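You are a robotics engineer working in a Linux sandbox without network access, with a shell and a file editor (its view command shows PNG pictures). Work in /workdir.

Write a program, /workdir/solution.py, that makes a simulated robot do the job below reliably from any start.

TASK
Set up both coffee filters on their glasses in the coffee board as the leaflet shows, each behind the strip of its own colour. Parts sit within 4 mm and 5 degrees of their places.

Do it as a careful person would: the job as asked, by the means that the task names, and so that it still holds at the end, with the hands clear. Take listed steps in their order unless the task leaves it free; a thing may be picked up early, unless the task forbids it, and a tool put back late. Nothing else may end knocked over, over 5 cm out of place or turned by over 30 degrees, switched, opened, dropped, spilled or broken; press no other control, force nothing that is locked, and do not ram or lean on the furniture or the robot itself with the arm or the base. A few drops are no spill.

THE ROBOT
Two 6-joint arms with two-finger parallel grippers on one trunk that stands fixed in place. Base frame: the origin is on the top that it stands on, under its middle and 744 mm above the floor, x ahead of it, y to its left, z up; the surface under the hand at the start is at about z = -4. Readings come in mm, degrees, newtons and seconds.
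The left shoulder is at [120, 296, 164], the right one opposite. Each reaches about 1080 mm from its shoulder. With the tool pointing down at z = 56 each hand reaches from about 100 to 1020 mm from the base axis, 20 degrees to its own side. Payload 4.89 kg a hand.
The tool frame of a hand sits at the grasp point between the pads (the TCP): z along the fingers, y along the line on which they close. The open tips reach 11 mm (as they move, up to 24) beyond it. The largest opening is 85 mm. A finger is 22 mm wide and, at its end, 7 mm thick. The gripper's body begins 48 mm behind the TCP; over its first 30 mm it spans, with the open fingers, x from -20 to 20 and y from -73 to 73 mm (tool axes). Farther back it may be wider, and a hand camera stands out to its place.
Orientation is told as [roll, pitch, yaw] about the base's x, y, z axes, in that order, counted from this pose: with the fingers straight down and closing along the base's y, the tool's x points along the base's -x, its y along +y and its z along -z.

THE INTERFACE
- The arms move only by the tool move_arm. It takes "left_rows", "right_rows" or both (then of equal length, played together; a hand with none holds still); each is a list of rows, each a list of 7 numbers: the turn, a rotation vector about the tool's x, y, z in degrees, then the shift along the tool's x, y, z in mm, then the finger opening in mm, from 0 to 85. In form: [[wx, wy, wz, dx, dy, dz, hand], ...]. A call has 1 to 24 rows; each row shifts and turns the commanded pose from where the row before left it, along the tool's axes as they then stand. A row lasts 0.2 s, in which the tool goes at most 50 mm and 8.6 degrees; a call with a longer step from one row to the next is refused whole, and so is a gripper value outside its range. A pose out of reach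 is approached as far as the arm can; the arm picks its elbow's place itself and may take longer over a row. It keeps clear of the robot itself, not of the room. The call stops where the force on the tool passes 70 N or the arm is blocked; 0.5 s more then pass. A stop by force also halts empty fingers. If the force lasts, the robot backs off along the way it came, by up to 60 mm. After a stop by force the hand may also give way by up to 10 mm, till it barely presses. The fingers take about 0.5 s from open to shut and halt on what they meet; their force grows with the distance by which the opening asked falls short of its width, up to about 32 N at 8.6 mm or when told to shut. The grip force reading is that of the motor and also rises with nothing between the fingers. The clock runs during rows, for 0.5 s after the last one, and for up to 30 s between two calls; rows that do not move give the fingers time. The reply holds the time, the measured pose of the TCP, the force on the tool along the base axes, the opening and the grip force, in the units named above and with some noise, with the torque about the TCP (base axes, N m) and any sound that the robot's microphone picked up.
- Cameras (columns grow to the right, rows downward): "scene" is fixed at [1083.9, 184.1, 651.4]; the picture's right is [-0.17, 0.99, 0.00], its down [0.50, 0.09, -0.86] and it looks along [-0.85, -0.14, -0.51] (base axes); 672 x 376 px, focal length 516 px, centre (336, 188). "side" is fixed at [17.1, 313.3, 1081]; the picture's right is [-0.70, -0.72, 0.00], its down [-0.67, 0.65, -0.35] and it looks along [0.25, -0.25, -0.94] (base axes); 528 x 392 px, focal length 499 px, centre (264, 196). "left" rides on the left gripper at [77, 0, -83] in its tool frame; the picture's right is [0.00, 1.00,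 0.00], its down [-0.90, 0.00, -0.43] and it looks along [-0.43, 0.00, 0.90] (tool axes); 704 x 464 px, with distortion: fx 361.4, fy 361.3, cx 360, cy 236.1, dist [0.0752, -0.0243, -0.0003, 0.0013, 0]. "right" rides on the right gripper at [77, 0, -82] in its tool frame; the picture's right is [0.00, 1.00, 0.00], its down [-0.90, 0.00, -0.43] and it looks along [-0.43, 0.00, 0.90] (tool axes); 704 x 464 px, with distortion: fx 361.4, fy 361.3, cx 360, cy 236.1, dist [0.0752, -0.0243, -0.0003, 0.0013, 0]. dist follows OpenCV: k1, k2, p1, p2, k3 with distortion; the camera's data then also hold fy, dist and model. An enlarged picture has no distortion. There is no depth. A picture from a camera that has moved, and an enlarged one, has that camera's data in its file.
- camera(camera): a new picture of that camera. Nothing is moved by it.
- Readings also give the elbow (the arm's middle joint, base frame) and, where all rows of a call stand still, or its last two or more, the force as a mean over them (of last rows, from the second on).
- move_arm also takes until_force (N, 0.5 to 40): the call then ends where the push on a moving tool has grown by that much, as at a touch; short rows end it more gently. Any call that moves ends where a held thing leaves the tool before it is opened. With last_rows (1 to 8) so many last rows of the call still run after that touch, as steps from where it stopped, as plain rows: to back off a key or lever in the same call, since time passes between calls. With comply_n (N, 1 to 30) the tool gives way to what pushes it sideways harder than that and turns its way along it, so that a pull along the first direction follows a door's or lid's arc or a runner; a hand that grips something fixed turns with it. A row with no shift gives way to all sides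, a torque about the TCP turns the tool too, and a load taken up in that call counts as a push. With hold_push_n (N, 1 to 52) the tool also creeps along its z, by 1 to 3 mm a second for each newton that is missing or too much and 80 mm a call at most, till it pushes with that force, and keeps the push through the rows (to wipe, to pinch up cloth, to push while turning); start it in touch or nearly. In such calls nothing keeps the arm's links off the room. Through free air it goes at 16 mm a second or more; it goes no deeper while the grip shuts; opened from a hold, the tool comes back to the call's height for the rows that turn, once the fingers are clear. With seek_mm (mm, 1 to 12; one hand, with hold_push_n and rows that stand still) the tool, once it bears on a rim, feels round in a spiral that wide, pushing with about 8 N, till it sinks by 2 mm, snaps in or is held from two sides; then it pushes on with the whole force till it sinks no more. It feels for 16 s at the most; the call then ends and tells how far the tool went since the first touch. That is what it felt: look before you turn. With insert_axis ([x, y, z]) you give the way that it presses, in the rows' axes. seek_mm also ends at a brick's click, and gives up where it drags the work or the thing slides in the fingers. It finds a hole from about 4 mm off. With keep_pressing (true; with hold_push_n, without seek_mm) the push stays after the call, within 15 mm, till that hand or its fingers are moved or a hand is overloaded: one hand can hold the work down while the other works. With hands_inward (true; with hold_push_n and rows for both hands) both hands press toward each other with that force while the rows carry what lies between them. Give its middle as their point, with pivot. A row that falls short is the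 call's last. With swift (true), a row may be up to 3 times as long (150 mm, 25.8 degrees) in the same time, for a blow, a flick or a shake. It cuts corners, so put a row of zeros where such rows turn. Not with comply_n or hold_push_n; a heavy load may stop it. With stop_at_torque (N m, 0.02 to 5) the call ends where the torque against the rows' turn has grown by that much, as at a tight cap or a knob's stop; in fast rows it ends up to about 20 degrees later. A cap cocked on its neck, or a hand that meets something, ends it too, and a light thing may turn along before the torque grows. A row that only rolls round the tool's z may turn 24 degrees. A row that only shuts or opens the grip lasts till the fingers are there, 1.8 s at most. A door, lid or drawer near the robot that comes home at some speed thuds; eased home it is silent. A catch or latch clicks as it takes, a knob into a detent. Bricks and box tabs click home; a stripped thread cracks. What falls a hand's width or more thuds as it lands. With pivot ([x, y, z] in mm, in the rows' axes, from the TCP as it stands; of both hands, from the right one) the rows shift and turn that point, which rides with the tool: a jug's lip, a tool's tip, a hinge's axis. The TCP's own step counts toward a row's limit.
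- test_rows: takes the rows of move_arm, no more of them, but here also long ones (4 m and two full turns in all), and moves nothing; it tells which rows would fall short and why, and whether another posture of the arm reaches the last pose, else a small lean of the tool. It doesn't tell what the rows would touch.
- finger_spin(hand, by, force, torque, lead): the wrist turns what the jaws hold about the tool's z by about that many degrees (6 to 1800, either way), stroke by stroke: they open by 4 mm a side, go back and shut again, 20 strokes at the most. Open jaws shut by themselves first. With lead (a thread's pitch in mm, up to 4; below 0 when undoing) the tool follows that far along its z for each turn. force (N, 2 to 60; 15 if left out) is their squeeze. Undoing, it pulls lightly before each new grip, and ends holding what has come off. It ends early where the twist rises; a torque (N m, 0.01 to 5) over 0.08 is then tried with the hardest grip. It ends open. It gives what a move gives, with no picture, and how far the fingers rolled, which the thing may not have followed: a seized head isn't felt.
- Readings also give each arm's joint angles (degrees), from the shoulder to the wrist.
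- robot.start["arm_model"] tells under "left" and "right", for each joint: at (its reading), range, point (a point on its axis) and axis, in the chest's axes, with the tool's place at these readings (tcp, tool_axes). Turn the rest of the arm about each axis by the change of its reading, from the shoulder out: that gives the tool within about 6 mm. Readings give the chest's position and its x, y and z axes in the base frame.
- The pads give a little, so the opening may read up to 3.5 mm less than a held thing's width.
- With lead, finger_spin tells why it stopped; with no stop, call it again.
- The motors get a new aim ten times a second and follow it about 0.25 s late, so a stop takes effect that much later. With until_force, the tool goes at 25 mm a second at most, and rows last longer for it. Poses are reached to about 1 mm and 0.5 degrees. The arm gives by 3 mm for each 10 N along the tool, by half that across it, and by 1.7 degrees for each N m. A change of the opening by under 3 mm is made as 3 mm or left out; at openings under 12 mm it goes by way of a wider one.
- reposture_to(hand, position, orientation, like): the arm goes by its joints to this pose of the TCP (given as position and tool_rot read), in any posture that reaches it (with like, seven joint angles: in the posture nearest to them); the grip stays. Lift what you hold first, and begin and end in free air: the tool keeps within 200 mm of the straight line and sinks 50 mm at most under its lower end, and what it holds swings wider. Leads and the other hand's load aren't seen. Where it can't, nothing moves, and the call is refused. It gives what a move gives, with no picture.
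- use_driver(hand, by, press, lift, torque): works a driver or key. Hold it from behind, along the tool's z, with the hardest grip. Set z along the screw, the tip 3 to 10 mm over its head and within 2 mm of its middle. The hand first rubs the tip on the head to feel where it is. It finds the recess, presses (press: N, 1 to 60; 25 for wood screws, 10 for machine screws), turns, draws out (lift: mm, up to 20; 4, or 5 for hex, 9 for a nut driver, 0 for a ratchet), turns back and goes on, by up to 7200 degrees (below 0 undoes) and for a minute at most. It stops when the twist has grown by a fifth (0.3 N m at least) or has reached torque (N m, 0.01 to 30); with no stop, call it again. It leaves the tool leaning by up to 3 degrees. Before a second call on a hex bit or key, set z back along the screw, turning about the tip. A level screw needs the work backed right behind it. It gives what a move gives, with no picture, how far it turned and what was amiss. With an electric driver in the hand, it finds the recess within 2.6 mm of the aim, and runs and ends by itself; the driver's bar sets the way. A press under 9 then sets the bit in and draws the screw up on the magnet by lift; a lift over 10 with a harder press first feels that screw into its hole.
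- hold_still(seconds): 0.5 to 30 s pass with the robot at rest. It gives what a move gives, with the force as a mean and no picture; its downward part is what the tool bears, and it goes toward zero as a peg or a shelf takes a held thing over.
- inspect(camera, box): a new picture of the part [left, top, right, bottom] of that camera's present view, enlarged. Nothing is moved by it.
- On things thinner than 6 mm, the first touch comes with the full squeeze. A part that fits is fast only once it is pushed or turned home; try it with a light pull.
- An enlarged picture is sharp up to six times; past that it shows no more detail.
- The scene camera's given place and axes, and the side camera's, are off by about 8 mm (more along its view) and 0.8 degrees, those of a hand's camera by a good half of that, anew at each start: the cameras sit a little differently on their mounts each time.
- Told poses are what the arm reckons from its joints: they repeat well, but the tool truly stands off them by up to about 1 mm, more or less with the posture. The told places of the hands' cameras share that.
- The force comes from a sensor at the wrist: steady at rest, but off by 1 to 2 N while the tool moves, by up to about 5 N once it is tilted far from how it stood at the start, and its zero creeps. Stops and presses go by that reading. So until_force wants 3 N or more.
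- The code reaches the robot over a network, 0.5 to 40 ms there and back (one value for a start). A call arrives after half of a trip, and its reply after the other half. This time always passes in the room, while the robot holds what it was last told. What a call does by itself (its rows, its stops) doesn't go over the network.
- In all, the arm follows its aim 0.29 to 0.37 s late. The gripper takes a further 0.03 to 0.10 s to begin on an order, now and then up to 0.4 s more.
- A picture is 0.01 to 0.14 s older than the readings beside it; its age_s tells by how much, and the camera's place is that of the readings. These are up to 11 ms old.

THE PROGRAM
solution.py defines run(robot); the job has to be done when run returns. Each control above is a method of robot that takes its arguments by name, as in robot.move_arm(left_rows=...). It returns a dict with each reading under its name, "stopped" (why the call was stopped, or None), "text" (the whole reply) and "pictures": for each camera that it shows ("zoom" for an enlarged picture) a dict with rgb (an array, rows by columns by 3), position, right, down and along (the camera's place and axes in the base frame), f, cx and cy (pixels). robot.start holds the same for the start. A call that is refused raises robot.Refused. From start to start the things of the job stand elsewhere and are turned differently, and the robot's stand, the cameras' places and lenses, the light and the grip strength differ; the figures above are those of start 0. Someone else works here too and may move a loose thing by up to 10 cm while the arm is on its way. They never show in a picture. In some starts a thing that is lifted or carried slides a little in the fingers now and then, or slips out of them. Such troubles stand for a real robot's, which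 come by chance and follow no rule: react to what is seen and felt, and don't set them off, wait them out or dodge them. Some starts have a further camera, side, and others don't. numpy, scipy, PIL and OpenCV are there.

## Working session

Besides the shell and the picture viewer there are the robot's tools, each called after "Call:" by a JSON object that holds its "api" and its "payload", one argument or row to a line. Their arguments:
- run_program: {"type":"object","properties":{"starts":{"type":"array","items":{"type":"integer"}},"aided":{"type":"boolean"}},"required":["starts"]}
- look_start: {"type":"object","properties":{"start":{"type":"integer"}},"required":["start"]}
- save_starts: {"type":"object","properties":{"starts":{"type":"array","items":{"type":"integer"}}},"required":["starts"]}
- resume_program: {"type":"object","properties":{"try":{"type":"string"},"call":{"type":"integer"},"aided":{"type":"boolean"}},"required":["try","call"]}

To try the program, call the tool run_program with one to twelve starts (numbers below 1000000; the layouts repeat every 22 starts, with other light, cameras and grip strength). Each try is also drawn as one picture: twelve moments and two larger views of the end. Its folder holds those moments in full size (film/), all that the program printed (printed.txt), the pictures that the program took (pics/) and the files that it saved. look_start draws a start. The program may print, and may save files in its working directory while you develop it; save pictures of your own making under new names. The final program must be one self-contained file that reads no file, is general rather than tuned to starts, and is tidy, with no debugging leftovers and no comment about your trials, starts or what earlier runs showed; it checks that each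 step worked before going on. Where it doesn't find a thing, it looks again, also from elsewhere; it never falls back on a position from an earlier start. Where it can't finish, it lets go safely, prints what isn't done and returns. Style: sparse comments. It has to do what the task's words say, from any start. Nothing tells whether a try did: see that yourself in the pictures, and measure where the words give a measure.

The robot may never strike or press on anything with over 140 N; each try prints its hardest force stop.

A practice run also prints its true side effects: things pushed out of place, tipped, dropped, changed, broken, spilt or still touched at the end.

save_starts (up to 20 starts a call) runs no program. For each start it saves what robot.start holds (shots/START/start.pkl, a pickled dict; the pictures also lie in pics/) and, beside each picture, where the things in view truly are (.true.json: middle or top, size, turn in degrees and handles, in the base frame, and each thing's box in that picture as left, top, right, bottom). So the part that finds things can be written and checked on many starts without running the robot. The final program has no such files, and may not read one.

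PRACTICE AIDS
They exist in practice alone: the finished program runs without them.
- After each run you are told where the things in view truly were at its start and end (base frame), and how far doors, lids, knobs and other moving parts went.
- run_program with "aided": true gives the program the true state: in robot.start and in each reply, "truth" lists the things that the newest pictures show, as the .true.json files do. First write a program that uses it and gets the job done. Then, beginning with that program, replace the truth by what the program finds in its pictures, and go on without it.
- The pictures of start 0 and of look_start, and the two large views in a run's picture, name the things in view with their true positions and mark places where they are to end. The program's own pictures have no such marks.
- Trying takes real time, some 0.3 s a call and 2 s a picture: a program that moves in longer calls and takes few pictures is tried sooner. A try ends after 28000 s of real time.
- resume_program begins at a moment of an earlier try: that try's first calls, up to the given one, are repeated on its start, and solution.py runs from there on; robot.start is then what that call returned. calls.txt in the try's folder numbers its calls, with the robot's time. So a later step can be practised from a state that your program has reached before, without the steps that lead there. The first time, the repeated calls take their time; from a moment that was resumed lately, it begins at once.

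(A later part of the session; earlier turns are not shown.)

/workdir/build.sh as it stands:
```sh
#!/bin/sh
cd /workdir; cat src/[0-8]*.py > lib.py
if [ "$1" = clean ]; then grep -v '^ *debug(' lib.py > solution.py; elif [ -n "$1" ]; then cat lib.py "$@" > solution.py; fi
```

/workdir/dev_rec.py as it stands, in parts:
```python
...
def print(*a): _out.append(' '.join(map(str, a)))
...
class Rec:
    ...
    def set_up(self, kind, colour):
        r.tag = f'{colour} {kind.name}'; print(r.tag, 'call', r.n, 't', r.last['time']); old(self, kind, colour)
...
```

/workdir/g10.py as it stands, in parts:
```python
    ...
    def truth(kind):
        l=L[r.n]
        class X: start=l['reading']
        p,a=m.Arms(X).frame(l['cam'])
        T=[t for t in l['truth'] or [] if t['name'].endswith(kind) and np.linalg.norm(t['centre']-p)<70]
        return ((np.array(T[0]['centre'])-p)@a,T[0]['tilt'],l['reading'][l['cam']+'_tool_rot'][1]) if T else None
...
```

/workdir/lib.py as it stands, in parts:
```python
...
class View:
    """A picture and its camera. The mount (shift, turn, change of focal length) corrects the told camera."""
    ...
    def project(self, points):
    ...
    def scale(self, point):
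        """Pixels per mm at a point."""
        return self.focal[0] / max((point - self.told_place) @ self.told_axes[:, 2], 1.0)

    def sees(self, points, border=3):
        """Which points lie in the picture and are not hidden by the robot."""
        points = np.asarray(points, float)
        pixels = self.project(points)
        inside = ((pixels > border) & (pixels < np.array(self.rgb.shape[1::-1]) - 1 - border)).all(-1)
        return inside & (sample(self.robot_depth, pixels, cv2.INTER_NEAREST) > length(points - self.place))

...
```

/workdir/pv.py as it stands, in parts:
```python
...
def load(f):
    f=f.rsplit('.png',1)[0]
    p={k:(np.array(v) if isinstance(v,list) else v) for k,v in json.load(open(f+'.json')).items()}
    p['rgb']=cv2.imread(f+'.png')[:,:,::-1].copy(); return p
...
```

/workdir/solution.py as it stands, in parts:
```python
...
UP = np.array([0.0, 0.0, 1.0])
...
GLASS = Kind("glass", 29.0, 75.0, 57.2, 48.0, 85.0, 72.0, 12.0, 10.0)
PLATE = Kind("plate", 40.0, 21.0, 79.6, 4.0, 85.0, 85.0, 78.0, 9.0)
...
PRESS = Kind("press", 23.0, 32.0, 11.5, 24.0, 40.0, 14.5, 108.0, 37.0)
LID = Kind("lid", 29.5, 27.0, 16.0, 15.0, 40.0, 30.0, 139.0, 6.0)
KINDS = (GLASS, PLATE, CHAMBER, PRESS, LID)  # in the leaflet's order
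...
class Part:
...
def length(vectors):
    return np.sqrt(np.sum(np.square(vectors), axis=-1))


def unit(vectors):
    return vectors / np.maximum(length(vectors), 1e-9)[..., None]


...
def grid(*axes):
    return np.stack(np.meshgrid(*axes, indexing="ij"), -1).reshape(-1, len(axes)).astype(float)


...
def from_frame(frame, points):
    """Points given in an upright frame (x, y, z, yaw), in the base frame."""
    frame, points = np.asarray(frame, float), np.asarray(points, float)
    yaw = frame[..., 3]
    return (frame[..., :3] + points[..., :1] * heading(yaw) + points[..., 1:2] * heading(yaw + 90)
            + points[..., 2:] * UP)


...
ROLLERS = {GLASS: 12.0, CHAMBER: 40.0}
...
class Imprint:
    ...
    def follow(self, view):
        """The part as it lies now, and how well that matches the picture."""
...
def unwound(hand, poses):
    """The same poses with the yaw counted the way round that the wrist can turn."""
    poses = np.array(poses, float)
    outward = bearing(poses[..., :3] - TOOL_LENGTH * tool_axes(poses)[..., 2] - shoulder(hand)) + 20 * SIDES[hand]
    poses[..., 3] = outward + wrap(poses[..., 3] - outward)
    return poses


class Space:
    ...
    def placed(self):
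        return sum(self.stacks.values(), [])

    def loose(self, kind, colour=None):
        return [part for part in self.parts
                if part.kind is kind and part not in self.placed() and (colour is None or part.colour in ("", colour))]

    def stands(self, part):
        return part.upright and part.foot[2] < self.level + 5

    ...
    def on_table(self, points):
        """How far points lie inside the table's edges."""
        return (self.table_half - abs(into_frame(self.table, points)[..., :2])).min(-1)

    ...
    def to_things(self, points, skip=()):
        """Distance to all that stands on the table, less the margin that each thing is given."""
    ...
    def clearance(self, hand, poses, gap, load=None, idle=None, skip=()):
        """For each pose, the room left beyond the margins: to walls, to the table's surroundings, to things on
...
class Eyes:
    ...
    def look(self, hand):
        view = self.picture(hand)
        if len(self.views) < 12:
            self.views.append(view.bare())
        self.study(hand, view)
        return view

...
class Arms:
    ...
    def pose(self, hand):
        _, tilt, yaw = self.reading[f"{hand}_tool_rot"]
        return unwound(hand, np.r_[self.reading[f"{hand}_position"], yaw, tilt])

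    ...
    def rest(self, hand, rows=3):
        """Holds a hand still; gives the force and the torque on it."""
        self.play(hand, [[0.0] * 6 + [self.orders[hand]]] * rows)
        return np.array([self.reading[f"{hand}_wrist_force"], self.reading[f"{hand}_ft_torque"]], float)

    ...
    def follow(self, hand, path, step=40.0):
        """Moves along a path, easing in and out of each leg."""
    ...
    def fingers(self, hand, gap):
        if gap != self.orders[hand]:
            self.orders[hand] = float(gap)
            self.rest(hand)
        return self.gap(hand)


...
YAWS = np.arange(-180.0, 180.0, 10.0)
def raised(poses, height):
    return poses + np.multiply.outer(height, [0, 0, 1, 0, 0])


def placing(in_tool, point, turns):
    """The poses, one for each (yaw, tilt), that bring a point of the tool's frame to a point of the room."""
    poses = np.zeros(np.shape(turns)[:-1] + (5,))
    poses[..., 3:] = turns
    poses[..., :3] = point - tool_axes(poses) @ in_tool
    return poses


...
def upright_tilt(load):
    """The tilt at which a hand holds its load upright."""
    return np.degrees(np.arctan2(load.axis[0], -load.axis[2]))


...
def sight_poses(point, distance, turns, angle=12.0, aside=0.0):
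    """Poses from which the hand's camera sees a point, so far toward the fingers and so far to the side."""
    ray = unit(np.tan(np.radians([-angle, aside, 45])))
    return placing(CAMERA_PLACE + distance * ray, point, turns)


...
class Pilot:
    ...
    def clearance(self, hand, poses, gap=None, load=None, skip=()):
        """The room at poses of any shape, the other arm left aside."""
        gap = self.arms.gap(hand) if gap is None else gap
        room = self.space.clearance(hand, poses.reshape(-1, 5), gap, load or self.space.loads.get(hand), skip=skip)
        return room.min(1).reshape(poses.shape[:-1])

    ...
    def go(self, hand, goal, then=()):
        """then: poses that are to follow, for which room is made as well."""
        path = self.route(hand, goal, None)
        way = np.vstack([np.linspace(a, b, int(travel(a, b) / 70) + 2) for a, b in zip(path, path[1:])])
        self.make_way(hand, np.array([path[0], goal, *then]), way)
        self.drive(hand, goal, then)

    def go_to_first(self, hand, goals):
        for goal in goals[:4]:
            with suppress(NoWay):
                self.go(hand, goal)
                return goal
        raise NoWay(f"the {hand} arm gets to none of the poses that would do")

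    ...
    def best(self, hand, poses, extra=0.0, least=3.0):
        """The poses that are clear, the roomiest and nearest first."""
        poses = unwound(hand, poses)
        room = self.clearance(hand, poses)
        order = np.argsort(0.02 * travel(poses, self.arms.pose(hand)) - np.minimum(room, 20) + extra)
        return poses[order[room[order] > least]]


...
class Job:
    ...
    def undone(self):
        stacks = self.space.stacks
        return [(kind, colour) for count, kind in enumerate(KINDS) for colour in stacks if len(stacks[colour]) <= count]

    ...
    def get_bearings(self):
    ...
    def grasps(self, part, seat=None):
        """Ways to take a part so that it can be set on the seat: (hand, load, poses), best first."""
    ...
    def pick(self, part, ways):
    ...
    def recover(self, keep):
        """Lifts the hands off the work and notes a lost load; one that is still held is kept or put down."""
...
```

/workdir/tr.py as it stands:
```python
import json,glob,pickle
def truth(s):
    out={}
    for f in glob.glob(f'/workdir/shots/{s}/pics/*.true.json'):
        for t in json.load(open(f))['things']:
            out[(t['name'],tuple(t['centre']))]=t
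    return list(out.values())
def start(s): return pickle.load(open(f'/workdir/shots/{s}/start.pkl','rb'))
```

```bash
cd /workdir && cat src/60_space.py src/70_arms.py; cat dev_rec.py dev_drop.py dev_dropy.py dev_fall.py
```

```text
# ---------------------------------------------------------------- keeping clear

def to_capsules(points, capsules):
    a, b, radii = (np.array(column, float) for column in zip(*capsules))
    along = b - a
    squares = np.sum(along * along, 1)
    reach = points @ along.T - np.sum(a * along, 1)
    t = np.clip(reach / squares, 0, 1)
    to_ends = np.sum(points * points, -1)[..., None] - 2 * points @ a.T + np.sum(a * a, 1)
    return (np.sqrt(np.maximum(to_ends - 2 * t * reach + t * t * squares, 0)) - radii).min(-1)


def to_box(points, frame, half):
    beyond = abs(into_frame(frame, points)) - half
    return length(np.maximum(beyond, 0)) + np.minimum(beyond.max(-1), 0)


def to_posts(points, posts):
    """Distance to upright cylinders (x, y, top, radius)."""
    x, y, top, radius = np.array(posts).T
    out = np.hypot(points[..., :1] - x, points[..., 1:2] - y) - radius
    over = points[..., 2:] - top
    return (np.hypot(np.maximum(out, 0), np.maximum(over, 0)) + np.minimum(np.maximum(out, over), 0)).min(-1)


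def part_spheres(part):
    """Spheres on the outline of a part, in the frame that the part is given in."""
    kind, turn = part.kind, Rotation.align_vectors([part.axis], [UP])[0]
    ring = (kind.radius - 3) * heading(np.arange(0.0, 360, 45))
    heights = (4,) if kind in (PRESS, LID) else np.linspace(4, kind.height - 4, 3)
    centres = part.foot + turn.apply(np.vstack([ring + height * UP for height in heights]))
    return np.c_[centres, np.full(len(centres), 4.0)]


def arm_spheres(hand, poses, gap, load=None):
    """Centres (pose, sphere, xyz), radii and names of the spheres that fill an arm; its links; its joints' slack."""
    links, slack = solve_arm(hand, poses)
    centres, radii, names = [], [], []
    for name, (a, b, radius) in links.items():
        count = 9 if name.endswith("arm") else 4
        centres.append(np.linspace(a, b, count, axis=1))
        radii += [radius] * count
        names += [name.split()[0]] * count
    spheres = hand_spheres(gap) if load is None else np.vstack([hand_spheres(gap), part_spheres(load)])
    centres.append(poses[:, None, :3] + spheres[:, :3] @ tool_axes(poses).transpose(0, 2, 1))
    names += ["gripper" if radius > 11 else "finger" for radius in spheres[:, 3]]
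    return np.concatenate(centres, 1), np.r_[radii, spheres[:, 3]], np.array(names), links, slack


def travel(a, b):
    return length((b - a) * [1, 1, 1, 1.5, 4])


def unwound(hand, poses):
    """The same poses with the yaw counted the way round that the wrist can turn."""
    poses = np.array(poses, float)
    outward = bearing(poses[..., :3] - TOOL_LENGTH * tool_axes(poses)[..., 2] - shoulder(hand)) + 20 * SIDES[hand]
    poses[..., 3] = outward + wrap(poses[..., 3] - outward)
    return poses


class Space:
    """What is known of the room, and how an arm gets through it."""

    def __init__(self):
        self.level = 0.0
        self.walls, self.parts = [], []
        self.bumps = {hand: [] for hand in SIDES}  # poses in which an arm met something
        self.stacks = {"silver": [], "gold": []}
        self.loads = {}  # the part that a hand holds, in its tool's frame
        self.table = self.table_half = self.board = self.leaflet = None
        self.unknown_height = LEAFLET[2] + 20  # of whatever has not been seen yet
        self.random = np.random.default_rng(0)

    def placed(self):
        return sum(self.stacks.values(), [])

    def loose(self, kind, colour=None):
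        return [part for part in self.parts
                if part.kind is kind and part not in self.placed() and (colour is None or part.colour in ("", colour))]

    def stands(self, part):
        return part.upright and part.foot[2] < self.level + 5

    def weed(self, missed):
        """Of two parts in one spot, forgets the one that the pictures bear out less."""
        def trust(part):
            return part in self.placed(), part not in missed, part.support

        for one, another in itertools.combinations(sorted(self.parts, key=trust), 2):
            clash = length((one.middle - another.middle)[:2]) < 0.5 * (one.kind.radius + another.kind.radius)
            if clash and one in self.loose(one.kind):
                self.parts.remove(one)

    def exposed(self):
        """The upright parts whose rims nothing covers."""
        covered = [below for stack in self.stacks.values() for k, below in enumerate(stack)
                   if any(above.kind is not PRESS for above in stack[k + 1:])]
        return [part for part in self.parts if part.upright and part not in covered]

    def set_walls(self):
        """The table's end on the reader's left stands against a wall; till the board tells which, both may."""
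        ends = [(heading(self.table[3] + 90 * k), self.table_half[k % 2]) for k in range(4)]
        if self.board is None:
            ends = sorted(ends, key=lambda end: -end[1])[:2]
        else:
            ends = [min(ends, key=lambda end: end[0] @ heading(self.board[3]))]
        self.walls = [(normal, normal @ self.table[:3] + half) for normal, half in ends]

    def on_table(self, points):
        """How far points lie inside the table's edges."""
        return (self.table_half - abs(into_frame(self.table, points)[..., :2])).min(-1)

    def to_leaflet(self, points):
        middle = np.r_[from_frame(self.leaflet, LEAFLET * [0, 0.5, 0.5]), self.leaflet[3]]
        before = into_frame(self.leaflet, points) @ [0, -np.cos(LEAFLET_LEAN), np.sin(LEAFLET_LEAN)]
        return np.maximum(to_box(points, middle, LEAFLET * [1, 0.5, 0.5]), before)

    def has_room_for(self, spots):
        """Whether a part could stand on the table at these spots, the other parts left aside."""
        posts = [POLE_FOOT] + [np.r_[shoulder(hand), 76] for hand in SIDES]
        free = (self.on_table(spots) > -30) & (to_posts(spots, posts) > 5)
        if self.board is not None:
            free &= (to_box(spots, self.board, BOARD) > 8) & (self.to_leaflet(spots + 30 * UP) > -10)
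        return free

    def to_things(self, points, skip=()):
        """Distance to all that stands on the table, less the margin that each thing is given."""
        posts = [POLE_FOOT + [0, 0, 4, 4]]
        for part in self.parts:
            if part not in skip:
                spheres = part_spheres(part)
                middle = spheres[:, :2].mean(0)
                top = max(spheres[:, 2].max() + 4, part.foot[2] + part.kind.height * part.axis[2])
                posts.append(np.r_[middle, top + 3, length(spheres[:, :2] - middle).max() + 6])
        room = [to_posts(points, posts), to_box(points, *POLE_BRACKET) - 6]
        room += [to_box(points, np.r_[shoulder(hand)[:2], 0, 0], FOOTPLATE) - 2 for hand in SIDES]
        if self.board is not None and "board" not in skip:
            room.append(to_box(points, self.board, BOARD) - 3)
        if self.leaflet is not None:
            room.append(self.to_leaflet(points) - 10)
        return np.min(room, 0)

    def clearance(self, hand, poses, gap, load=None, idle=None, skip=()):
        """For each pose, the room left beyond the margins: to walls, to the table's surroundings, to things on
        the table, to the robot and to the joints' limits. idle is the pose of the other hand."""
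        poses = np.atleast_2d(poses)
        if len(poses) > 200:
            return np.concatenate([self.clearance(hand, poses[i:i + 200], gap, load, idle, skip)
                                   for i in range(0, len(poses), 200)])
        centres, radii, names, links, slack = arm_spheres(hand, poses, gap, load)
        padded = radii + np.where(names == "finger", 8.0, 22.0)
        to_wall = np.min([offset - centres @ normal for normal, offset in self.walls], 0)
        walls = np.min([(to_wall - radii).min(1) - 20] + [travel(poses, bump) - 70 for bump in self.bumps[hand]], 0)
        capsules = fixed_capsules()[-len(POLE):] + ([] if idle is None else arm_capsules(other(hand), idle))
        robot = [(to_capsules(centres, capsules) - padded).min(1)]

        outer = np.isin(names, ("wrist", "gripper", "finger"))
        centres, radii, padded, names = centres[:, outer], radii[outer], padded[outer], names[outer]
        # Furniture lines the wall, so near it the hands stay over the table.
        fence = self.on_table(centres) + np.clip(to_wall[:, outer] - 650, 110, 320) - radii
        over = centres[..., 2] - self.level - self.unknown_height - 4 + 1e3 * ("table" in skip) * (names == "finger")
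        things = np.minimum(self.to_things(centres, skip), over) - radii - 28 * (names == "wrist")
        robot.append((to_capsules(centres, fixed_capsules()) - padded).min(1))
        for name in ("shoulder", "upper arm", "forearm"):
            a, b, radius = links[name]
            along, offsets = (b - a)[:, None], centres - a[:, None]
            t = np.clip(np.sum(offsets * along, -1) / np.sum(along * along, -1), 0, 1)
            room = length(offsets - t[..., None] * along) - radius - padded
            robot.append(room[:, (names != "wrist") | (name != "forearm")].min(1))
        return np.stack([walls, fence.min(1), things.min(1), np.min(robot, 0), 3 * slack], -1)

    def route(self, hand, start, goal, gap, load=None, idle=None):
        """Poses between which straight moves lead from start to goal."""
        start, goal = unwound(hand, [start, goal])
        at_start, at_goal = self.clearance(hand, [start, goal], gap, load, idle) - 1.5
        for wanted, slope in ((14.0, 0.1), (3.0, 0.01)):
            def free(a, b):
                poses = np.linspace(a, b, int(travel(a, b) / 12) + 2)
                for some in (poses[len(poses) // 8::max(1, len(poses) // 4)], poses):
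                    need = np.minimum(at_start + slope * travel(some, start)[:, None],
                                      at_goal + slope * travel(some, goal)[:, None])
                    if (self.clearance(hand, some, gap, load, idle) < np.minimum(need, wanted)).any():
                        return False
                return True

            path = self.plain_route(start, goal, free) or self.grown_route(hand, start, goal, free)
            if path:
                return path
        raise NoWay(f"the {hand} arm finds no clear way")

    @staticmethod
    def plain_route(start, goal, free):
        """Straight, or up, across and down."""
        if free(start, goal):
            return [start, goal]
        for rise in (0, 25, 55, 90, 140, 200):
            a, b = start.copy(), goal.copy()
            a[2] = b[2] = max(start[2], goal[2]) + rise
            if free(a, b) and free(start, a) and free(b, goal):
                return [start, a, b, goal]
        return None

    def grown_route(self, hand, start, goal, free):
        """Grows a random tree from each end till they meet, then cuts the corners."""
        trees = [[[start]], [[goal]]]

        def grow(tree, aim, limit):
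            branch = tree[int(travel(np.array([b[-1] for b in tree]), aim).argmin())]
            tip = branch[-1] + (aim - branch[-1]) * min(1.0, limit / (travel(branch[-1], aim) + 1e-6))
            if not free(branch[-1], tip):
                return None
            tree.append(branch + [tip])
            return tree[-1]

        for k in range(700):
            if k % 4 < 2:
                near = trees[k % 2][self.random.integers(len(trees[k % 2]))][-1]
                aim = near + self.random.normal([0, 0, 40, 0, 0], [50, 50, 40, 15, 6]) * self.random.uniform(0.3, 2)
            else:
                out, swing, z, roll, tilt = self.random.uniform([200, -140, 150, -140, -40], [700, 140, 600, 140, 40])
                aim = np.r_[shoulder(hand)[:2] + out * heading(swing)[:2], z, swing + roll, tilt]
            branch = grow(trees[k % 2], aim, 150)
            link = branch and grow(trees[1 - k % 2], branch[-1], np.inf)
            if link:
                path = branch + link[-2::-1]
                path = path[::-1] if k % 2 else path
                short = [0]
                while short[-1] < len(path) - 1:
                    short.append(next((j for j in range(len(path) - 1, short[-1] + 1, -1)
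                                       if free(path[short[-1]], path[j])), short[-1] + 1))
                return [path[j] for j in short]
        return None


# ---------------------------------------------------------------- moving

class Arms:
    """The robot's controls, in terms of poses."""

    def __init__(self, robot):
        self.robot, self.reading = robot, robot.start
        self.orders = {hand: min(85.0, self.gap(hand)) for hand in SIDES}

    def gap(self, hand):
        return float(self.reading[f"{hand}_finger_gap"])

    def frame(self, hand):
        turn = Rotation.from_euler("xyz", self.reading[f"{hand}_tool_rot"], degrees=True)
        return np.array(self.reading[f"{hand}_position"], float), turn.as_matrix() * [-1, 1, -1]

    def pose(self, hand):
        _, tilt, yaw = self.reading[f"{hand}_tool_rot"]
        return unwound(hand, np.r_[self.reading[f"{hand}_position"], yaw, tilt])

    def rows(self, hand, poses):
        place, axes = self.frame(hand)
        rows = []
        for pose in poses:
            turn = Rotation.from_matrix(axes.T @ tool_axes(pose)).as_rotvec(degrees=True)
            rows.append(np.r_[turn, (pose[:3] - place) @ axes, self.orders[hand]].tolist())
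            place, axes = pose[:3], tool_axes(pose)
        return rows

    def send(self, control, hand, rows, **options):
        try:
            return control(**{f"{hand}_rows": rows}, **options)
        except self.robot.Refused as refusal:
            raise NoWay(f"a move of the {hand} arm was refused ({refusal})") from refusal

    def play(self, hand, rows, **options):
        """Runs rows and tells why they were stopped, if they were."""
        self.reading = self.send(self.robot.move_arm, hand, rows, **options)
        if "left the tool" in (self.reading["stopped"] or ""):
            raise Trouble("it slipped out of the fingers")
        return self.reading["stopped"]

    def rest(self, hand, rows=3):
        """Holds a hand still; gives the force and the torque on it."""
        self.play(hand, [[0.0] * 6 + [self.orders[hand]]] * rows)
        return np.array([self.reading[f"{hand}_wrist_force"], self.reading[f"{hand}_ft_torque"]], float)

    def reaches(self, hand, path):
        """Asks the controller whether it can follow a path that begins at the present pose."""
        path = np.array(path)
        marks = np.linspace(0, len(path) - 1, 24 // (len(path) - 1) * (len(path) - 1) + 1)[1:]
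        poses = np.stack([np.interp(marks, np.arange(len(path)), column) for column in path.T], -1)
        return "fall short" not in self.send(self.robot.test_rows, hand, self.rows(hand, poses))["text"]

    def follow(self, hand, path, step=40.0):
        """Moves along a path, easing in and out of each leg."""
        calls = [[]]
        for a, b in zip(path, path[1:]):
            steps = max(length(b[:3] - a[:3]) / step, length(b[3:] - a[3:]) / 7.2)
            pieces = int(np.ceil(steps / 21))
            for piece in range(pieces):
                count = int(np.ceil(steps / pieces)) + (2 if steps > 0.4 else 0)
                speeds = np.minimum(1, np.minimum(np.arange(count), np.arange(count)[::-1]) / 2 + 0.25)
                leg = list(a + (b - a) * ((piece + np.cumsum(speeds) / speeds.sum()) / pieces)[:, None])
                if len(calls[-1]) + count > 24:
                    calls.append([])
                calls[-1] += leg
        for poses in filter(None, calls):
            way = np.array([self.pose(hand), *poses])
            stopped, here = self.play(hand, self.rows(hand, poses)), self.pose(hand)
            if stopped or length(self.rows(hand, way[-1:])[0][:6]) > 10:
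                self.back_off(hand, way[max(travel(way, here).argmin() - 2, 0)])
                raise Bump(hand, here) if stopped else NoWay(f"the {hand} arm falls short")

    def back_off(self, hand, pose, count=12):
        """Goes to a pose nearby, however the hand has come to stand."""
        turn, shift = np.reshape(self.rows(hand, [pose])[0][:6], (2, 3)) / count
        shifts = Rotation.from_rotvec(-np.outer(range(count), turn), degrees=True).apply(shift)
        self.play(hand, [np.r_[turn, step, self.orders[hand]].tolist() for step in shifts])

    def settle(self, hand, pose):
        """Takes out what is left of the error after a move."""
        for _ in range(3):
            row = self.rows(hand, [pose])[0]
            if length(row[:3]) < 0.25 and length(row[3:6]) < 0.3:
                break
            self.follow(hand, [self.pose(hand), unwound(hand, pose)])
        if length((self.pose(hand) - pose)[:3]) > 2:
            raise NoWay(f"the {hand} arm falls short")

    def feel(self, hand, pose, force=4.0, step=4.0):
        """Moves slowly toward a pose; tells whether a touch ended the move."""
        while True:
            here = self.pose(hand)
            count = int(length(pose[:3] - here[:3]) / step) + 1
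            poses = np.linspace(here, unwound(hand, pose), count + 1)[1:25]
            if self.play(hand, self.rows(hand, poses), until_force=force):
                return True
            if count <= 24:
                return False

    def fingers(self, hand, gap):
        if gap != self.orders[hand]:
            self.orders[hand] = float(gap)
            self.rest(hand)
        return self.gap(hand)


import pickle, time, traceback
_out = []
def print(*a): _out.append(' '.join(map(str, a)))
debug = print
def light(o): return {k: (list(v) if k == 'pictures' else v) for k, v in o.items()}
class Rec:
    def __init__(s, robot):
        s.r = robot; s.start = robot.start; s.Refused = robot.Refused; s.log = []; s.last = robot.start; s.n = 0; s.replies = [('start', {}, light(robot.start))]
        s.truth = robot.start.get('truth'); s.tag = ''; s.keep('start', robot.start)
    def keep(s, name, o):
        for c, p in (o.get('pictures') or {}).items():
            s.log.append(dict(n=s.n, cam=c, tag=s.tag, where=[f.name for f in traceback.extract_stack()[-7:-2]], truth=o.get('truth'),
                              reading={k: v for k, v in s.last.items() if k.startswith(('left', 'right', 'time'))}))
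    def __getattr__(s, name):
        def call(**kw):
            s.n += 1
            o = getattr(s.r, name)(**kw)
            s.replies.append((name, kw, light(o)))
            if 'left_position' in o and name != 'test_rows': s.last = o
            if o.get('pictures'): s.truth = o.get('truth'); s.keep(name, o)
            odd = [l for l in o['text'].split('\n') if not l.startswith(('left_', 'right_', 'time', 'chest', 'head', 'hardest', 'stops so')) and 'joints allow' not in l and 'mean force' not in l]
            if name == 'move_arm' and odd and ('until_force' not in kw or 'leant' in o['text'] or 'reach' in o['text']) or name == 'test_rows' and 'short' in o['text']: print('  #', s.n, name, str(odd)[:130])
            return o
        return call
def _trace(name):
    f = getattr(Job, name)
    def g(self, *a):
        if name == 'pick' and not self.space.stands(a[0]): debug('  pick', a[0].middle.round(), a[0].axis.round(2), round(a[0].support, 2), [(h, p[-1, 3:].round().tolist()) for h, _, p in a[1][:1]], self.arms.robot.n)
        if name == 'put_down': debug('  put_down', round(upright_tilt(self.space.loads[a[0]])), self.arms.robot.n)
        return f(self, *a)
    setattr(Job, name, g)
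_trace('pick'); _trace('put_down')
_confirm = Job.confirm
def confirm(self, stack):
    part = stack[-1]; _confirm(self, stack)
    if part.support < 0.66: debug('  weak', part.kind.name, round(part.support, 2))
Job.confirm = confirm
plain_run = run
def run(robot):
    r = Rec(robot); t = time.time(); c = time.process_time()
    old = Job.set_up
    def set_up(self, kind, colour):
        r.tag = f'{colour} {kind.name}'; print(r.tag, 'call', r.n, 't', r.last['time']); old(self, kind, colour)
    Job.set_up = set_up
    try: plain_run(r)
    except Exception: print(traceback.format_exc())
    finally:
        Job.set_up = old
        pickle.dump(r.replies, open('replies.pkl', 'wb')); pickle.dump(r.log, open('log.pkl', 'wb')); print('real', round(time.time() - t), 'cpu', round(time.process_time() - c))
        open('out.txt', 'w').write('\n'.join(_out) + '\n'); _out.clear()


DROP = dict(armed=False, rng=None)
_play = Arms.play
def play(self, hand, rows, **o):
    if DROP['armed'] and not o and length(np.array(rows)[:, 3:6]).sum() > 5:
        k = DROP['rows']; DROP['rows'] -= len(rows)
        if k < len(rows):
            DROP['armed'] = False
            rows = [list(r) for r in rows[:k + 2]]
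            for r in rows[k:]: r[6] = min(85.0, self.gap(hand) + 8)
            with suppress(Trouble): _play(self, hand, rows)
            debug('  DROP at', self.pose(hand).round())
            raise Trouble('it slipped out of the fingers')
    return _play(self, hand, rows, **o)
Arms.play = play


_fetch = Job.fetch
ONCE = dict(done=set(), rng=None)
def fetch(self, kind, colour):
    rng = ONCE['rng'] = ONCE['rng'] or np.random.default_rng(int(abs(self.space.board[0]) * 1000))
    DROP['armed'] = False
    _fetch(self, kind, colour)
    if self.space.loads and (kind, colour) not in ONCE['done'] and rng.random() < 0.5:
        DROP.update(armed=True, rows=int(rng.integers(2, 14)))
    ONCE['done'].add((kind, colour))
Job.fetch = fetch


# lays glass/chamber on its side at a random spot (as after a fall), then forgets it
_fetch = Job.fetch
FALL = dict(done=set(), rng=None)
def fetch(self, kind, colour):
    sp = self.space; rng = FALL['rng'] = FALL['rng'] or np.random.default_rng(int(abs(sp.board[0]) * 1000))
    if kind in ROLLERS and (kind, colour) not in FALL['done']:
        global UPRIGHT_TILTS
        keep, UPRIGHT_TILTS = UPRIGHT_TILTS, (-30, -40)
        try: part = self.find(kind, colour); ways = self.grasps(part)
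        finally: UPRIGHT_TILTS = keep
        FALL['done'].add((kind, colour))
        if ways:
            hand = self.pick(part, ways); load = sp.loads[hand]
            for _ in range(200):
                spot = sp.board[:3] + rng.normal(0, 150, 3) * [1, 1, 0] + 27 * UP
                if sp.on_table(spot) < 120: continue
                W = unwound(hand, place_poses(spot, load, grid(YAWS, [upright_tilt(load) + 87])))
                W = W[self.pilot.clearance(hand, W, 85, skip=('table',)).min(1) > 4]
                if len(W):
                    with suppress(NoWay):
                        w = W[rng.integers(len(W))]; self.pilot.go(hand, w[0], w); self.arms.feel(hand, raised(w[-1], -8)); self.arms.fingers(hand, 85)
                        self.arms.follow(hand, [self.arms.pose(hand), raised(w[-1], 110)], 15); del sp.loads[hand]
                        self.last_seen, sp.unknown_height = spot + rng.normal(0, 60, 3) * [1, 1, 0], 90.0
                        debug('  LAID', spot.round(), w[-1, 3:]); self.tried = []; break
    _fetch(self, kind, colour)
Job.fetch = fetch
```

```bash
cd /workdir && for d in runs/0{1[0-9],2[0-35]}_*; do f=$d/out.txt; [ -f $f ] || f=$d/printed.txt; if grep -q "DROP" $f 2>/dev/null; then continue; fi; grep -H -A2 "slipped out" $f 2>/dev/null | grep -v "insert\|call" | cut -c1-150; done | head -70; ls runs | sed 's/_.*//' | uniq -c | tail -16 | tr '\n' ' '; ls runs/025_start405/pics | tail -100 | head -20; cat shots/0/pics/000_right.true.json | head -c 900
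```

```text
runs/015_start92/out.txt:The chamber of the gold filter: it slipped out of the fingers.
runs/017_start104/out.txt:The glass of the gold filter: it slipped out of the fingers.
--
runs/017_start104/out.txt:The plate of the silver filter: it slipped out of the fingers.
runs/019_start202/printed.txt:The chamber of the silver filter: it slipped out of the fingers.
runs/020_start208/out.txt:The glass of the silver filter: it slipped out of the fingers.
runs/020_start209/out.txt:The glass of the silver filter: it slipped out of the fingers.
runs/020_start211/out.txt:The chamber of the gold filter: it slipped out of the fingers.
--
runs/020_start211/out.txt:The press of the gold filter: it slipped out of the fingers.
runs/022_start216/out.txt:The press of the gold filter: it slipped out of the fingers.
runs/022_start224/out.txt:The chamber of the gold filter: it slipped out of the fingers.
runs/023_start233/out.txt:The plate of the gold filter: it slipped out of the fingers.
--
runs/023_start233/out.txt:The press of the gold filter: it slipped out of the fingers.
runs/025_start403/printed.txt:The chamber of the silver filter: it slipped out of the fingers.
runs/025_start404/printed.txt:The plate of the silver filter: it slipped out of the fingers.
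runs/025_start405/printed.txt:The press of the silver filter: it slipped out of the fingers.
runs/025_start405/printed.txt:The lid of the silver filter: it slipped out of the fingers.
runs/025_start405/printed.txt-Stopped: the lid of the silver filter is nowhere to be seen. Not in place: the lid of the silver filter, the lid of the 
      1 010       1 011      10 012       6 013       5 014      12 015       1 016       6 017       1 018       8 019       4 020      10 021      10 022      10 023       8 024      10 025 332_right.json
332_right.png
338_left.json
338_left.png
343_left.json
343_left.png
346_left.json
346_left.png
354_right.json
354_right.png
357_left.json
357_left.png
362_right.json
362_right.png
366_right.json
366_right.png
369_left.json
369_left.png
372_left.json
372_left.png
{"time_s": 0.0, "things": [{"name": "coffee glass", "centre": [368.0, 145.0, 33.0], "size": [58.0, 58.0, 75.0], "yaw": -76.0, "tilt": 0, "foot_top_z": [-4.0, 71.0], "box": [497, -6, 629, 66]}, {"name": "silver filter plate", "centre": [242.0, -385.0, 6.0], "size": [80.0, 80.0, 21.0], "yaw": -151.0, "tilt": 0, "foot_top_z": [-4.0, 17.0]}, {"name": "silver filter chamber", "centre": [356.0, 295.0, 23.0], "size": [55.0, 55.0, 55.0], "yaw": 79.0, "tilt": 0, "foot_top_z": [-4.0, 51.0], "box": [690, -9, 734, 43]}, {"name": "silver filter press", "centre": [138.0, -85.0, 12.0], "size": [46.0, 46.0, 32.0], "yaw": -169.0, "tilt": 0, "foot_top_z": [-4.0, 28.0]}, {"name": "silver filter lid", "centre": [220.0, 442.0, 9.0], "size": [59.0, 59.0, 27.0], "yaw": 133.0, "tilt": 0, "foot_top_z": [-4.0, 23.0]}, {"name": "coffee glass", "centre": [383.0, -256.0, 33.0], "size": [58.0, 58.0, 75.0], "yaw": -69
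```

```bash
cd /workdir && cat rp.py | head -60; cat mont.py; cat > k1.py <<'E'
import json,glob,numpy as np,cv2
from lib import *
T=[]
for f in sorted(glob.glob('runs/025_start405/pics/*.json')):
    if 'true' in f: continue
    n=int(f.split('/')[-1][:3])
    if n<325: continue
    p=json.load(open(f)); p['rgb']=cv2.imread(f[:-4]+'png')[...,::-1]
    v=View(p,np.zeros(7),[]); c=np.array([357,173,15.])
    if v.sees(c,20):
        u=v.project(c); s=v.scale(c); h=int(55*s)
        im=cv2.getRectSubPix(np.ascontiguousarray(p['rgb'][...,::-1]),(2*h,2*h),tuple(map(float,u))); im=cv2.resize(im,(300,300),interpolation=cv2.INTER_CUBIC)
        cv2.putText(im,f'{n} {s:.1f}',(3,14),0,.5,(0,255,255)); T.append(im)
while len(T)%4: T.append(T[0]*0)
cv2.imwrite('v/a.png',np.vstack([np.hstack(T[i:i+4]) for i in range(0,len(T),4)]))
E
OMP_NUM_THREADS=1 python k1.py
```

```text
"""offline replay: python rp.py RUN [lib]"""
import pickle,glob,sys,importlib.util,numpy as np
from pv import load
class End(BaseException): pass
class Replay:
    class Refused(Exception): pass
    def __init__(s,run,stop=None,strict=True):
        s.R=pickle.load(open(run+'/replies.pkl','rb')); s.n=0; s.stop=stop; s.strict=strict
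        s.files=iter(sorted(f for f in glob.glob(run+'/pics/*.png') if '/000_' not in f))
        s.start=dict(s.R[0][2]); s.start['pictures']={c:load(f'{run}/pics/000_{c}.png') for c in s.start['pictures']}
    def __getattr__(s,name):
        def call(**kw):
            s.n+=1
            if s.n>=len(s.R) or s.n==s.stop: raise End('stop')
            nm,k,o=s.R[s.n]
            if nm!=name: raise End(f'diverged at {s.n}: {name} for {nm}')
            for key in kw:
                if key.endswith('rows') and s.strict and (key not in k or np.shape(k[key])!=np.shape(kw[key]) or abs(np.array(k[key])-kw[key]).max()>1): raise End(f'diverged at {s.n}')
            o=dict(o)
            if o.get('pictures'): o['pictures']={c:load(next(s.files)) for c in o['pictures']}
            return o
        return call
def module(run):
    spec=importlib.util.spec_from_file_location('old',run+'/solution.py'); m=importlib.util.module_from_spec(spec); sys.modules['old']=m; spec.loader.exec_module(m); return m
def replay(run,stop=None,m=None,strict=True):
    m=m or module(run); m.debug=lambda *a:None; r=Replay(run,stop,strict); job=m.Job(r)
    try: job.run()
    except End as e: print(e)
    except (m.Trouble,m.Impasse) as e: print('ended',e)
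    return m,job,r
import cv2,numpy as np
from tr import *
def mont(ims,cols,w,h,labels=None):
    rows=(len(ims)+cols-1)//cols
    M=np.zeros((rows*h,cols*w,3),np.uint8)
    for i,im in enumerate(ims):
        s=min(w/im.shape[1],h/im.shape[0])
        r=cv2.resize(im,None,fx=s,fy=s,interpolation=cv2.INTER_AREA if s<1 else cv2.INTER_CUBIC)[:h,:w]
        y,x=i//cols*h,i%cols*w
        M[y:y+r.shape[0],x:x+r.shape[1]]=r
        if labels: cv2.putText(M,str(labels[i]),(x+3,y+18),0,0.6,(0,255,255),2)
    return M
if __name__=='__main__':
  for cam in ['scene','side']:
    for k in range(2):
        ss=list(range(k*12,k*12+12))
        ims=[start(s)['pictures'][cam]['rgb'][:,:,::-1] for s in ss]
        cv2.imwrite(f'v/{cam}{k}.png',mont(ims,3,ims[0].shape[1],ims[0].shape[0],ss))
```

View /workdir/v/a.png

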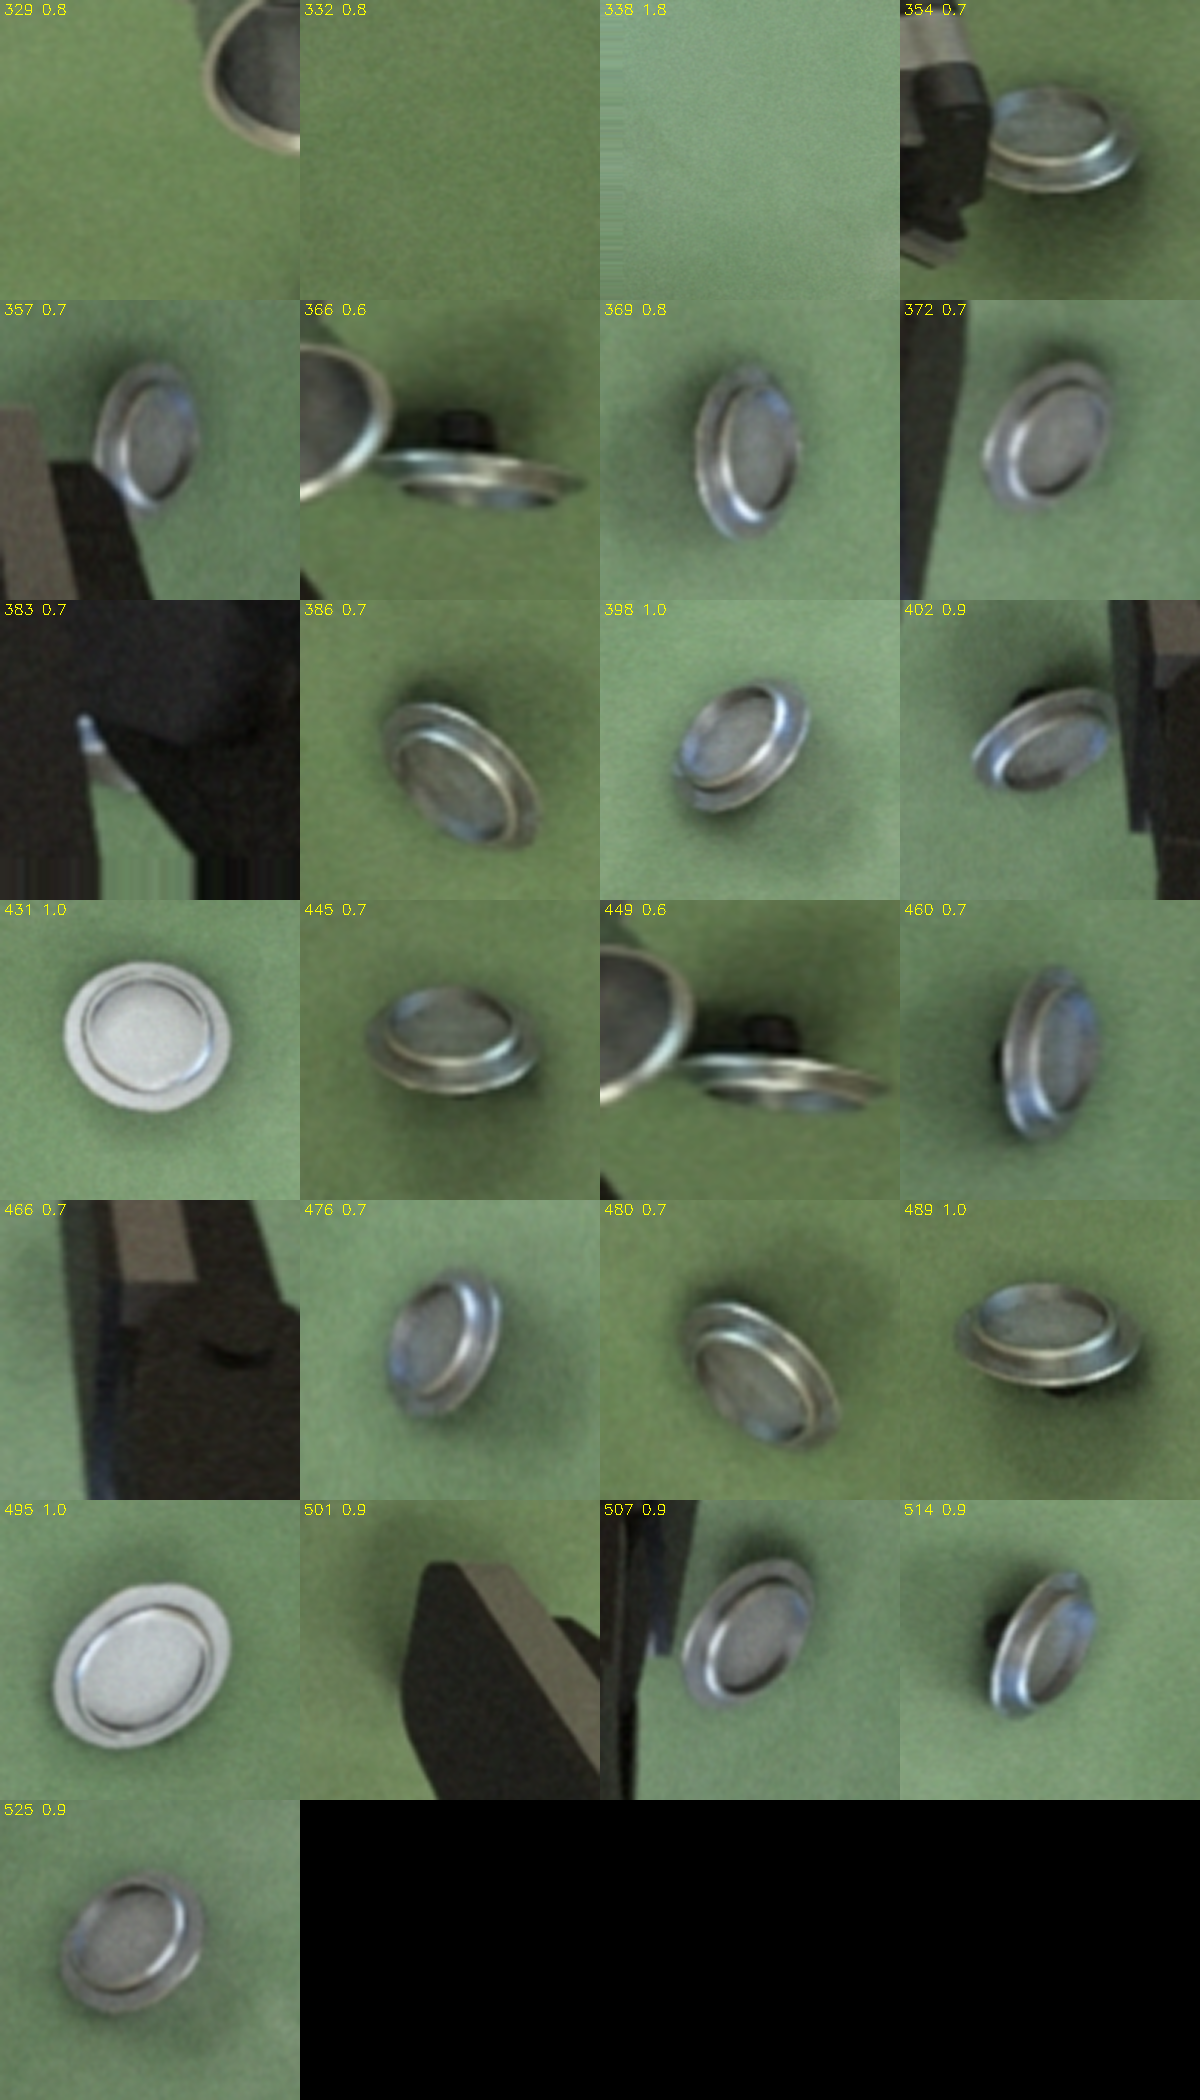

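```bash
cd /workdir && cp solution.py good_025.py && cp -r src src_025 && cat > dev_toss.py <<'E'


def toss_run(self):
    sp, arms, r = self.space, self.arms, self.arms.robot
    self.get_bearings(); rng = np.random.default_rng(int(abs(sp.board[0]) * 1000))
    if rng.random() < 0.4:
        for kind, colour in self.undone()[:int(rng.integers(2, 7))]: self.set_up(kind, colour)
    self.eyes.watch_fallen = lambda view: None
    for it in range(14):
        parts = [p for k in KINDS for p in sp.loose(k) if sp.stands(p)]
        if not parts: break
        w = np.array([{LID: 3, PRESS: 3, PLATE: 2}.get(p.kind, 1.5) for p in parts], float)
        part = parts[rng.choice(len(parts), p=w / w.sum())]; kind = part.kind; self.tried = []
        mode = rng.choice(['high', 'edge', 'flip'], p=[0.6, 0.3, 0.1] if it < 8 else [0.2, 0.4, 0.4])
        if kind in ROLLERS: mode = 'edge'
        global UPRIGHT_TILTS
        keep = UPRIGHT_TILTS
        try:
            if mode == 'flip': UPRIGHT_TILTS = (-40,)
            ways = self.grasps(part); UPRIGHT_TILTS = keep
            if not ways: continue
            r.tag = 'pick'; hand = self.pick(part, ways); load = sp.loads[hand]; spot = None
            for _ in range(200):
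                if mode == 'edge':
                    a = rng.uniform(-1, 1); o = rng.uniform(0.05, 0.6) * kind.radius; s = rng.choice([-1, 1])
                    loc = [a * 120, s * (55 + o), 0] if rng.random() < 0.7 else [s * (125 + o), a * 50, 0]
                    if rng.random() < 0.2: loc = [s * 65 + rng.normal(0, 12), rng.normal(0, 12), 0]
                    spot = from_frame(sp.board, loc) + rng.uniform(30, 60 + _) * UP; lean = 0
                else:
                    spot = sp.board[:3] + rng.normal(0, 170, 3) * [1, 1, 0]
                    if sp.on_table(spot) < 150 or sp.to_things(spot + 5 * UP) < 45: continue
                    spot = spot + (rng.uniform(100, 300) if mode == 'high' else kind.radius + 14) * UP
                    lean = rng.normal(0, 12) if mode == 'high' else 108
                W = unwound(hand, placing(load.foot, spot, grid(YAWS, [upright_tilt(load) + lean])))
                W = W[self.pilot.clearance(hand, W, min(85, kind.width + 12)) > 4]
                if len(W):
                    with suppress(NoWay):
                        self.pilot.go(hand, W[rng.integers(len(W))]); break
            with suppress(Trouble): arms.fingers(hand, min(85, kind.width + 12))
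            del sp.loads[hand]; arms.rest(hand, 8); here = arms.pose(hand)
            arms.follow(hand, [here, raised(here, max(10, 130 - here[2]))], 25); arms.fingers(hand, 85); sp.unknown_height = 90.0
            name = 'glass' if kind is GLASS else f'{part.colour} filter {kind.name}'
            aim, t = np.r_[spot[:2], 20], None
            for dist in (430, 330, 230, 190):
                P = sight_poses(aim, dist, grid(YAWS, [rng.choice([0, 0, 20, -15])]), rng.uniform(8, 25), rng.uniform(-20, 20) * (dist > 250))
                with suppress(NoWay):
                    self.pilot.go_to_first(hand, self.pilot.best(hand, P, rng.normal(0, 3, len(P))))
                    r.tag = f'toss|{it}|{mode}|{name}'; self.eyes.look(hand)
                    c = [x for x in r.truth if name in x['name']] if isinstance(r.truth, list) else [x for x in r.truth['things'] if name in x['name']]
                    if c: t = min(c, key=lambda x: length(np.array(x['centre']) - aim)); aim = np.array(t['centre'])
                    if t and t['tilt'] < 3 and t['foot_top_z'][0] < sp.level + 4: break
            sp.unknown_height = 0.0
            print('TOSS', it, mode, name, 'from', spot.round(), 'lean', round(lean), '->', t and (t['centre'], 'tilt', t['tilt'], 'low', round(t['foot_top_z'][0] - sp.level), 'moved', round(length((aim - spot)[:2]))))
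            if t and (t['tilt'] >= 3 or t['foot_top_z'][0] >= sp.level + 4):
                sp.parts[:] = [p for p in sp.parts if p in sp.placed() or length((p.foot - aim)[:2]) > 35]
                ax = unit(np.array([0.2, 0, 1])); sp.parts.append(Part(PLATE if kind is PLATE else GLASS, np.r_[aim[:2], t['foot_top_z'][1] - (21 if kind is PLATE else 75)] - [7, 0, 0], 'x', ax, 2.0))
        except Trouble as e:
            UPRIGHT_TILTS = keep; print('trouble', e); self.recover(keep=False)
Job.run = toss_run
E
./build.sh dev_rec.py dev_toss.py && python -c "import solution"
```

```text
(no output)
```

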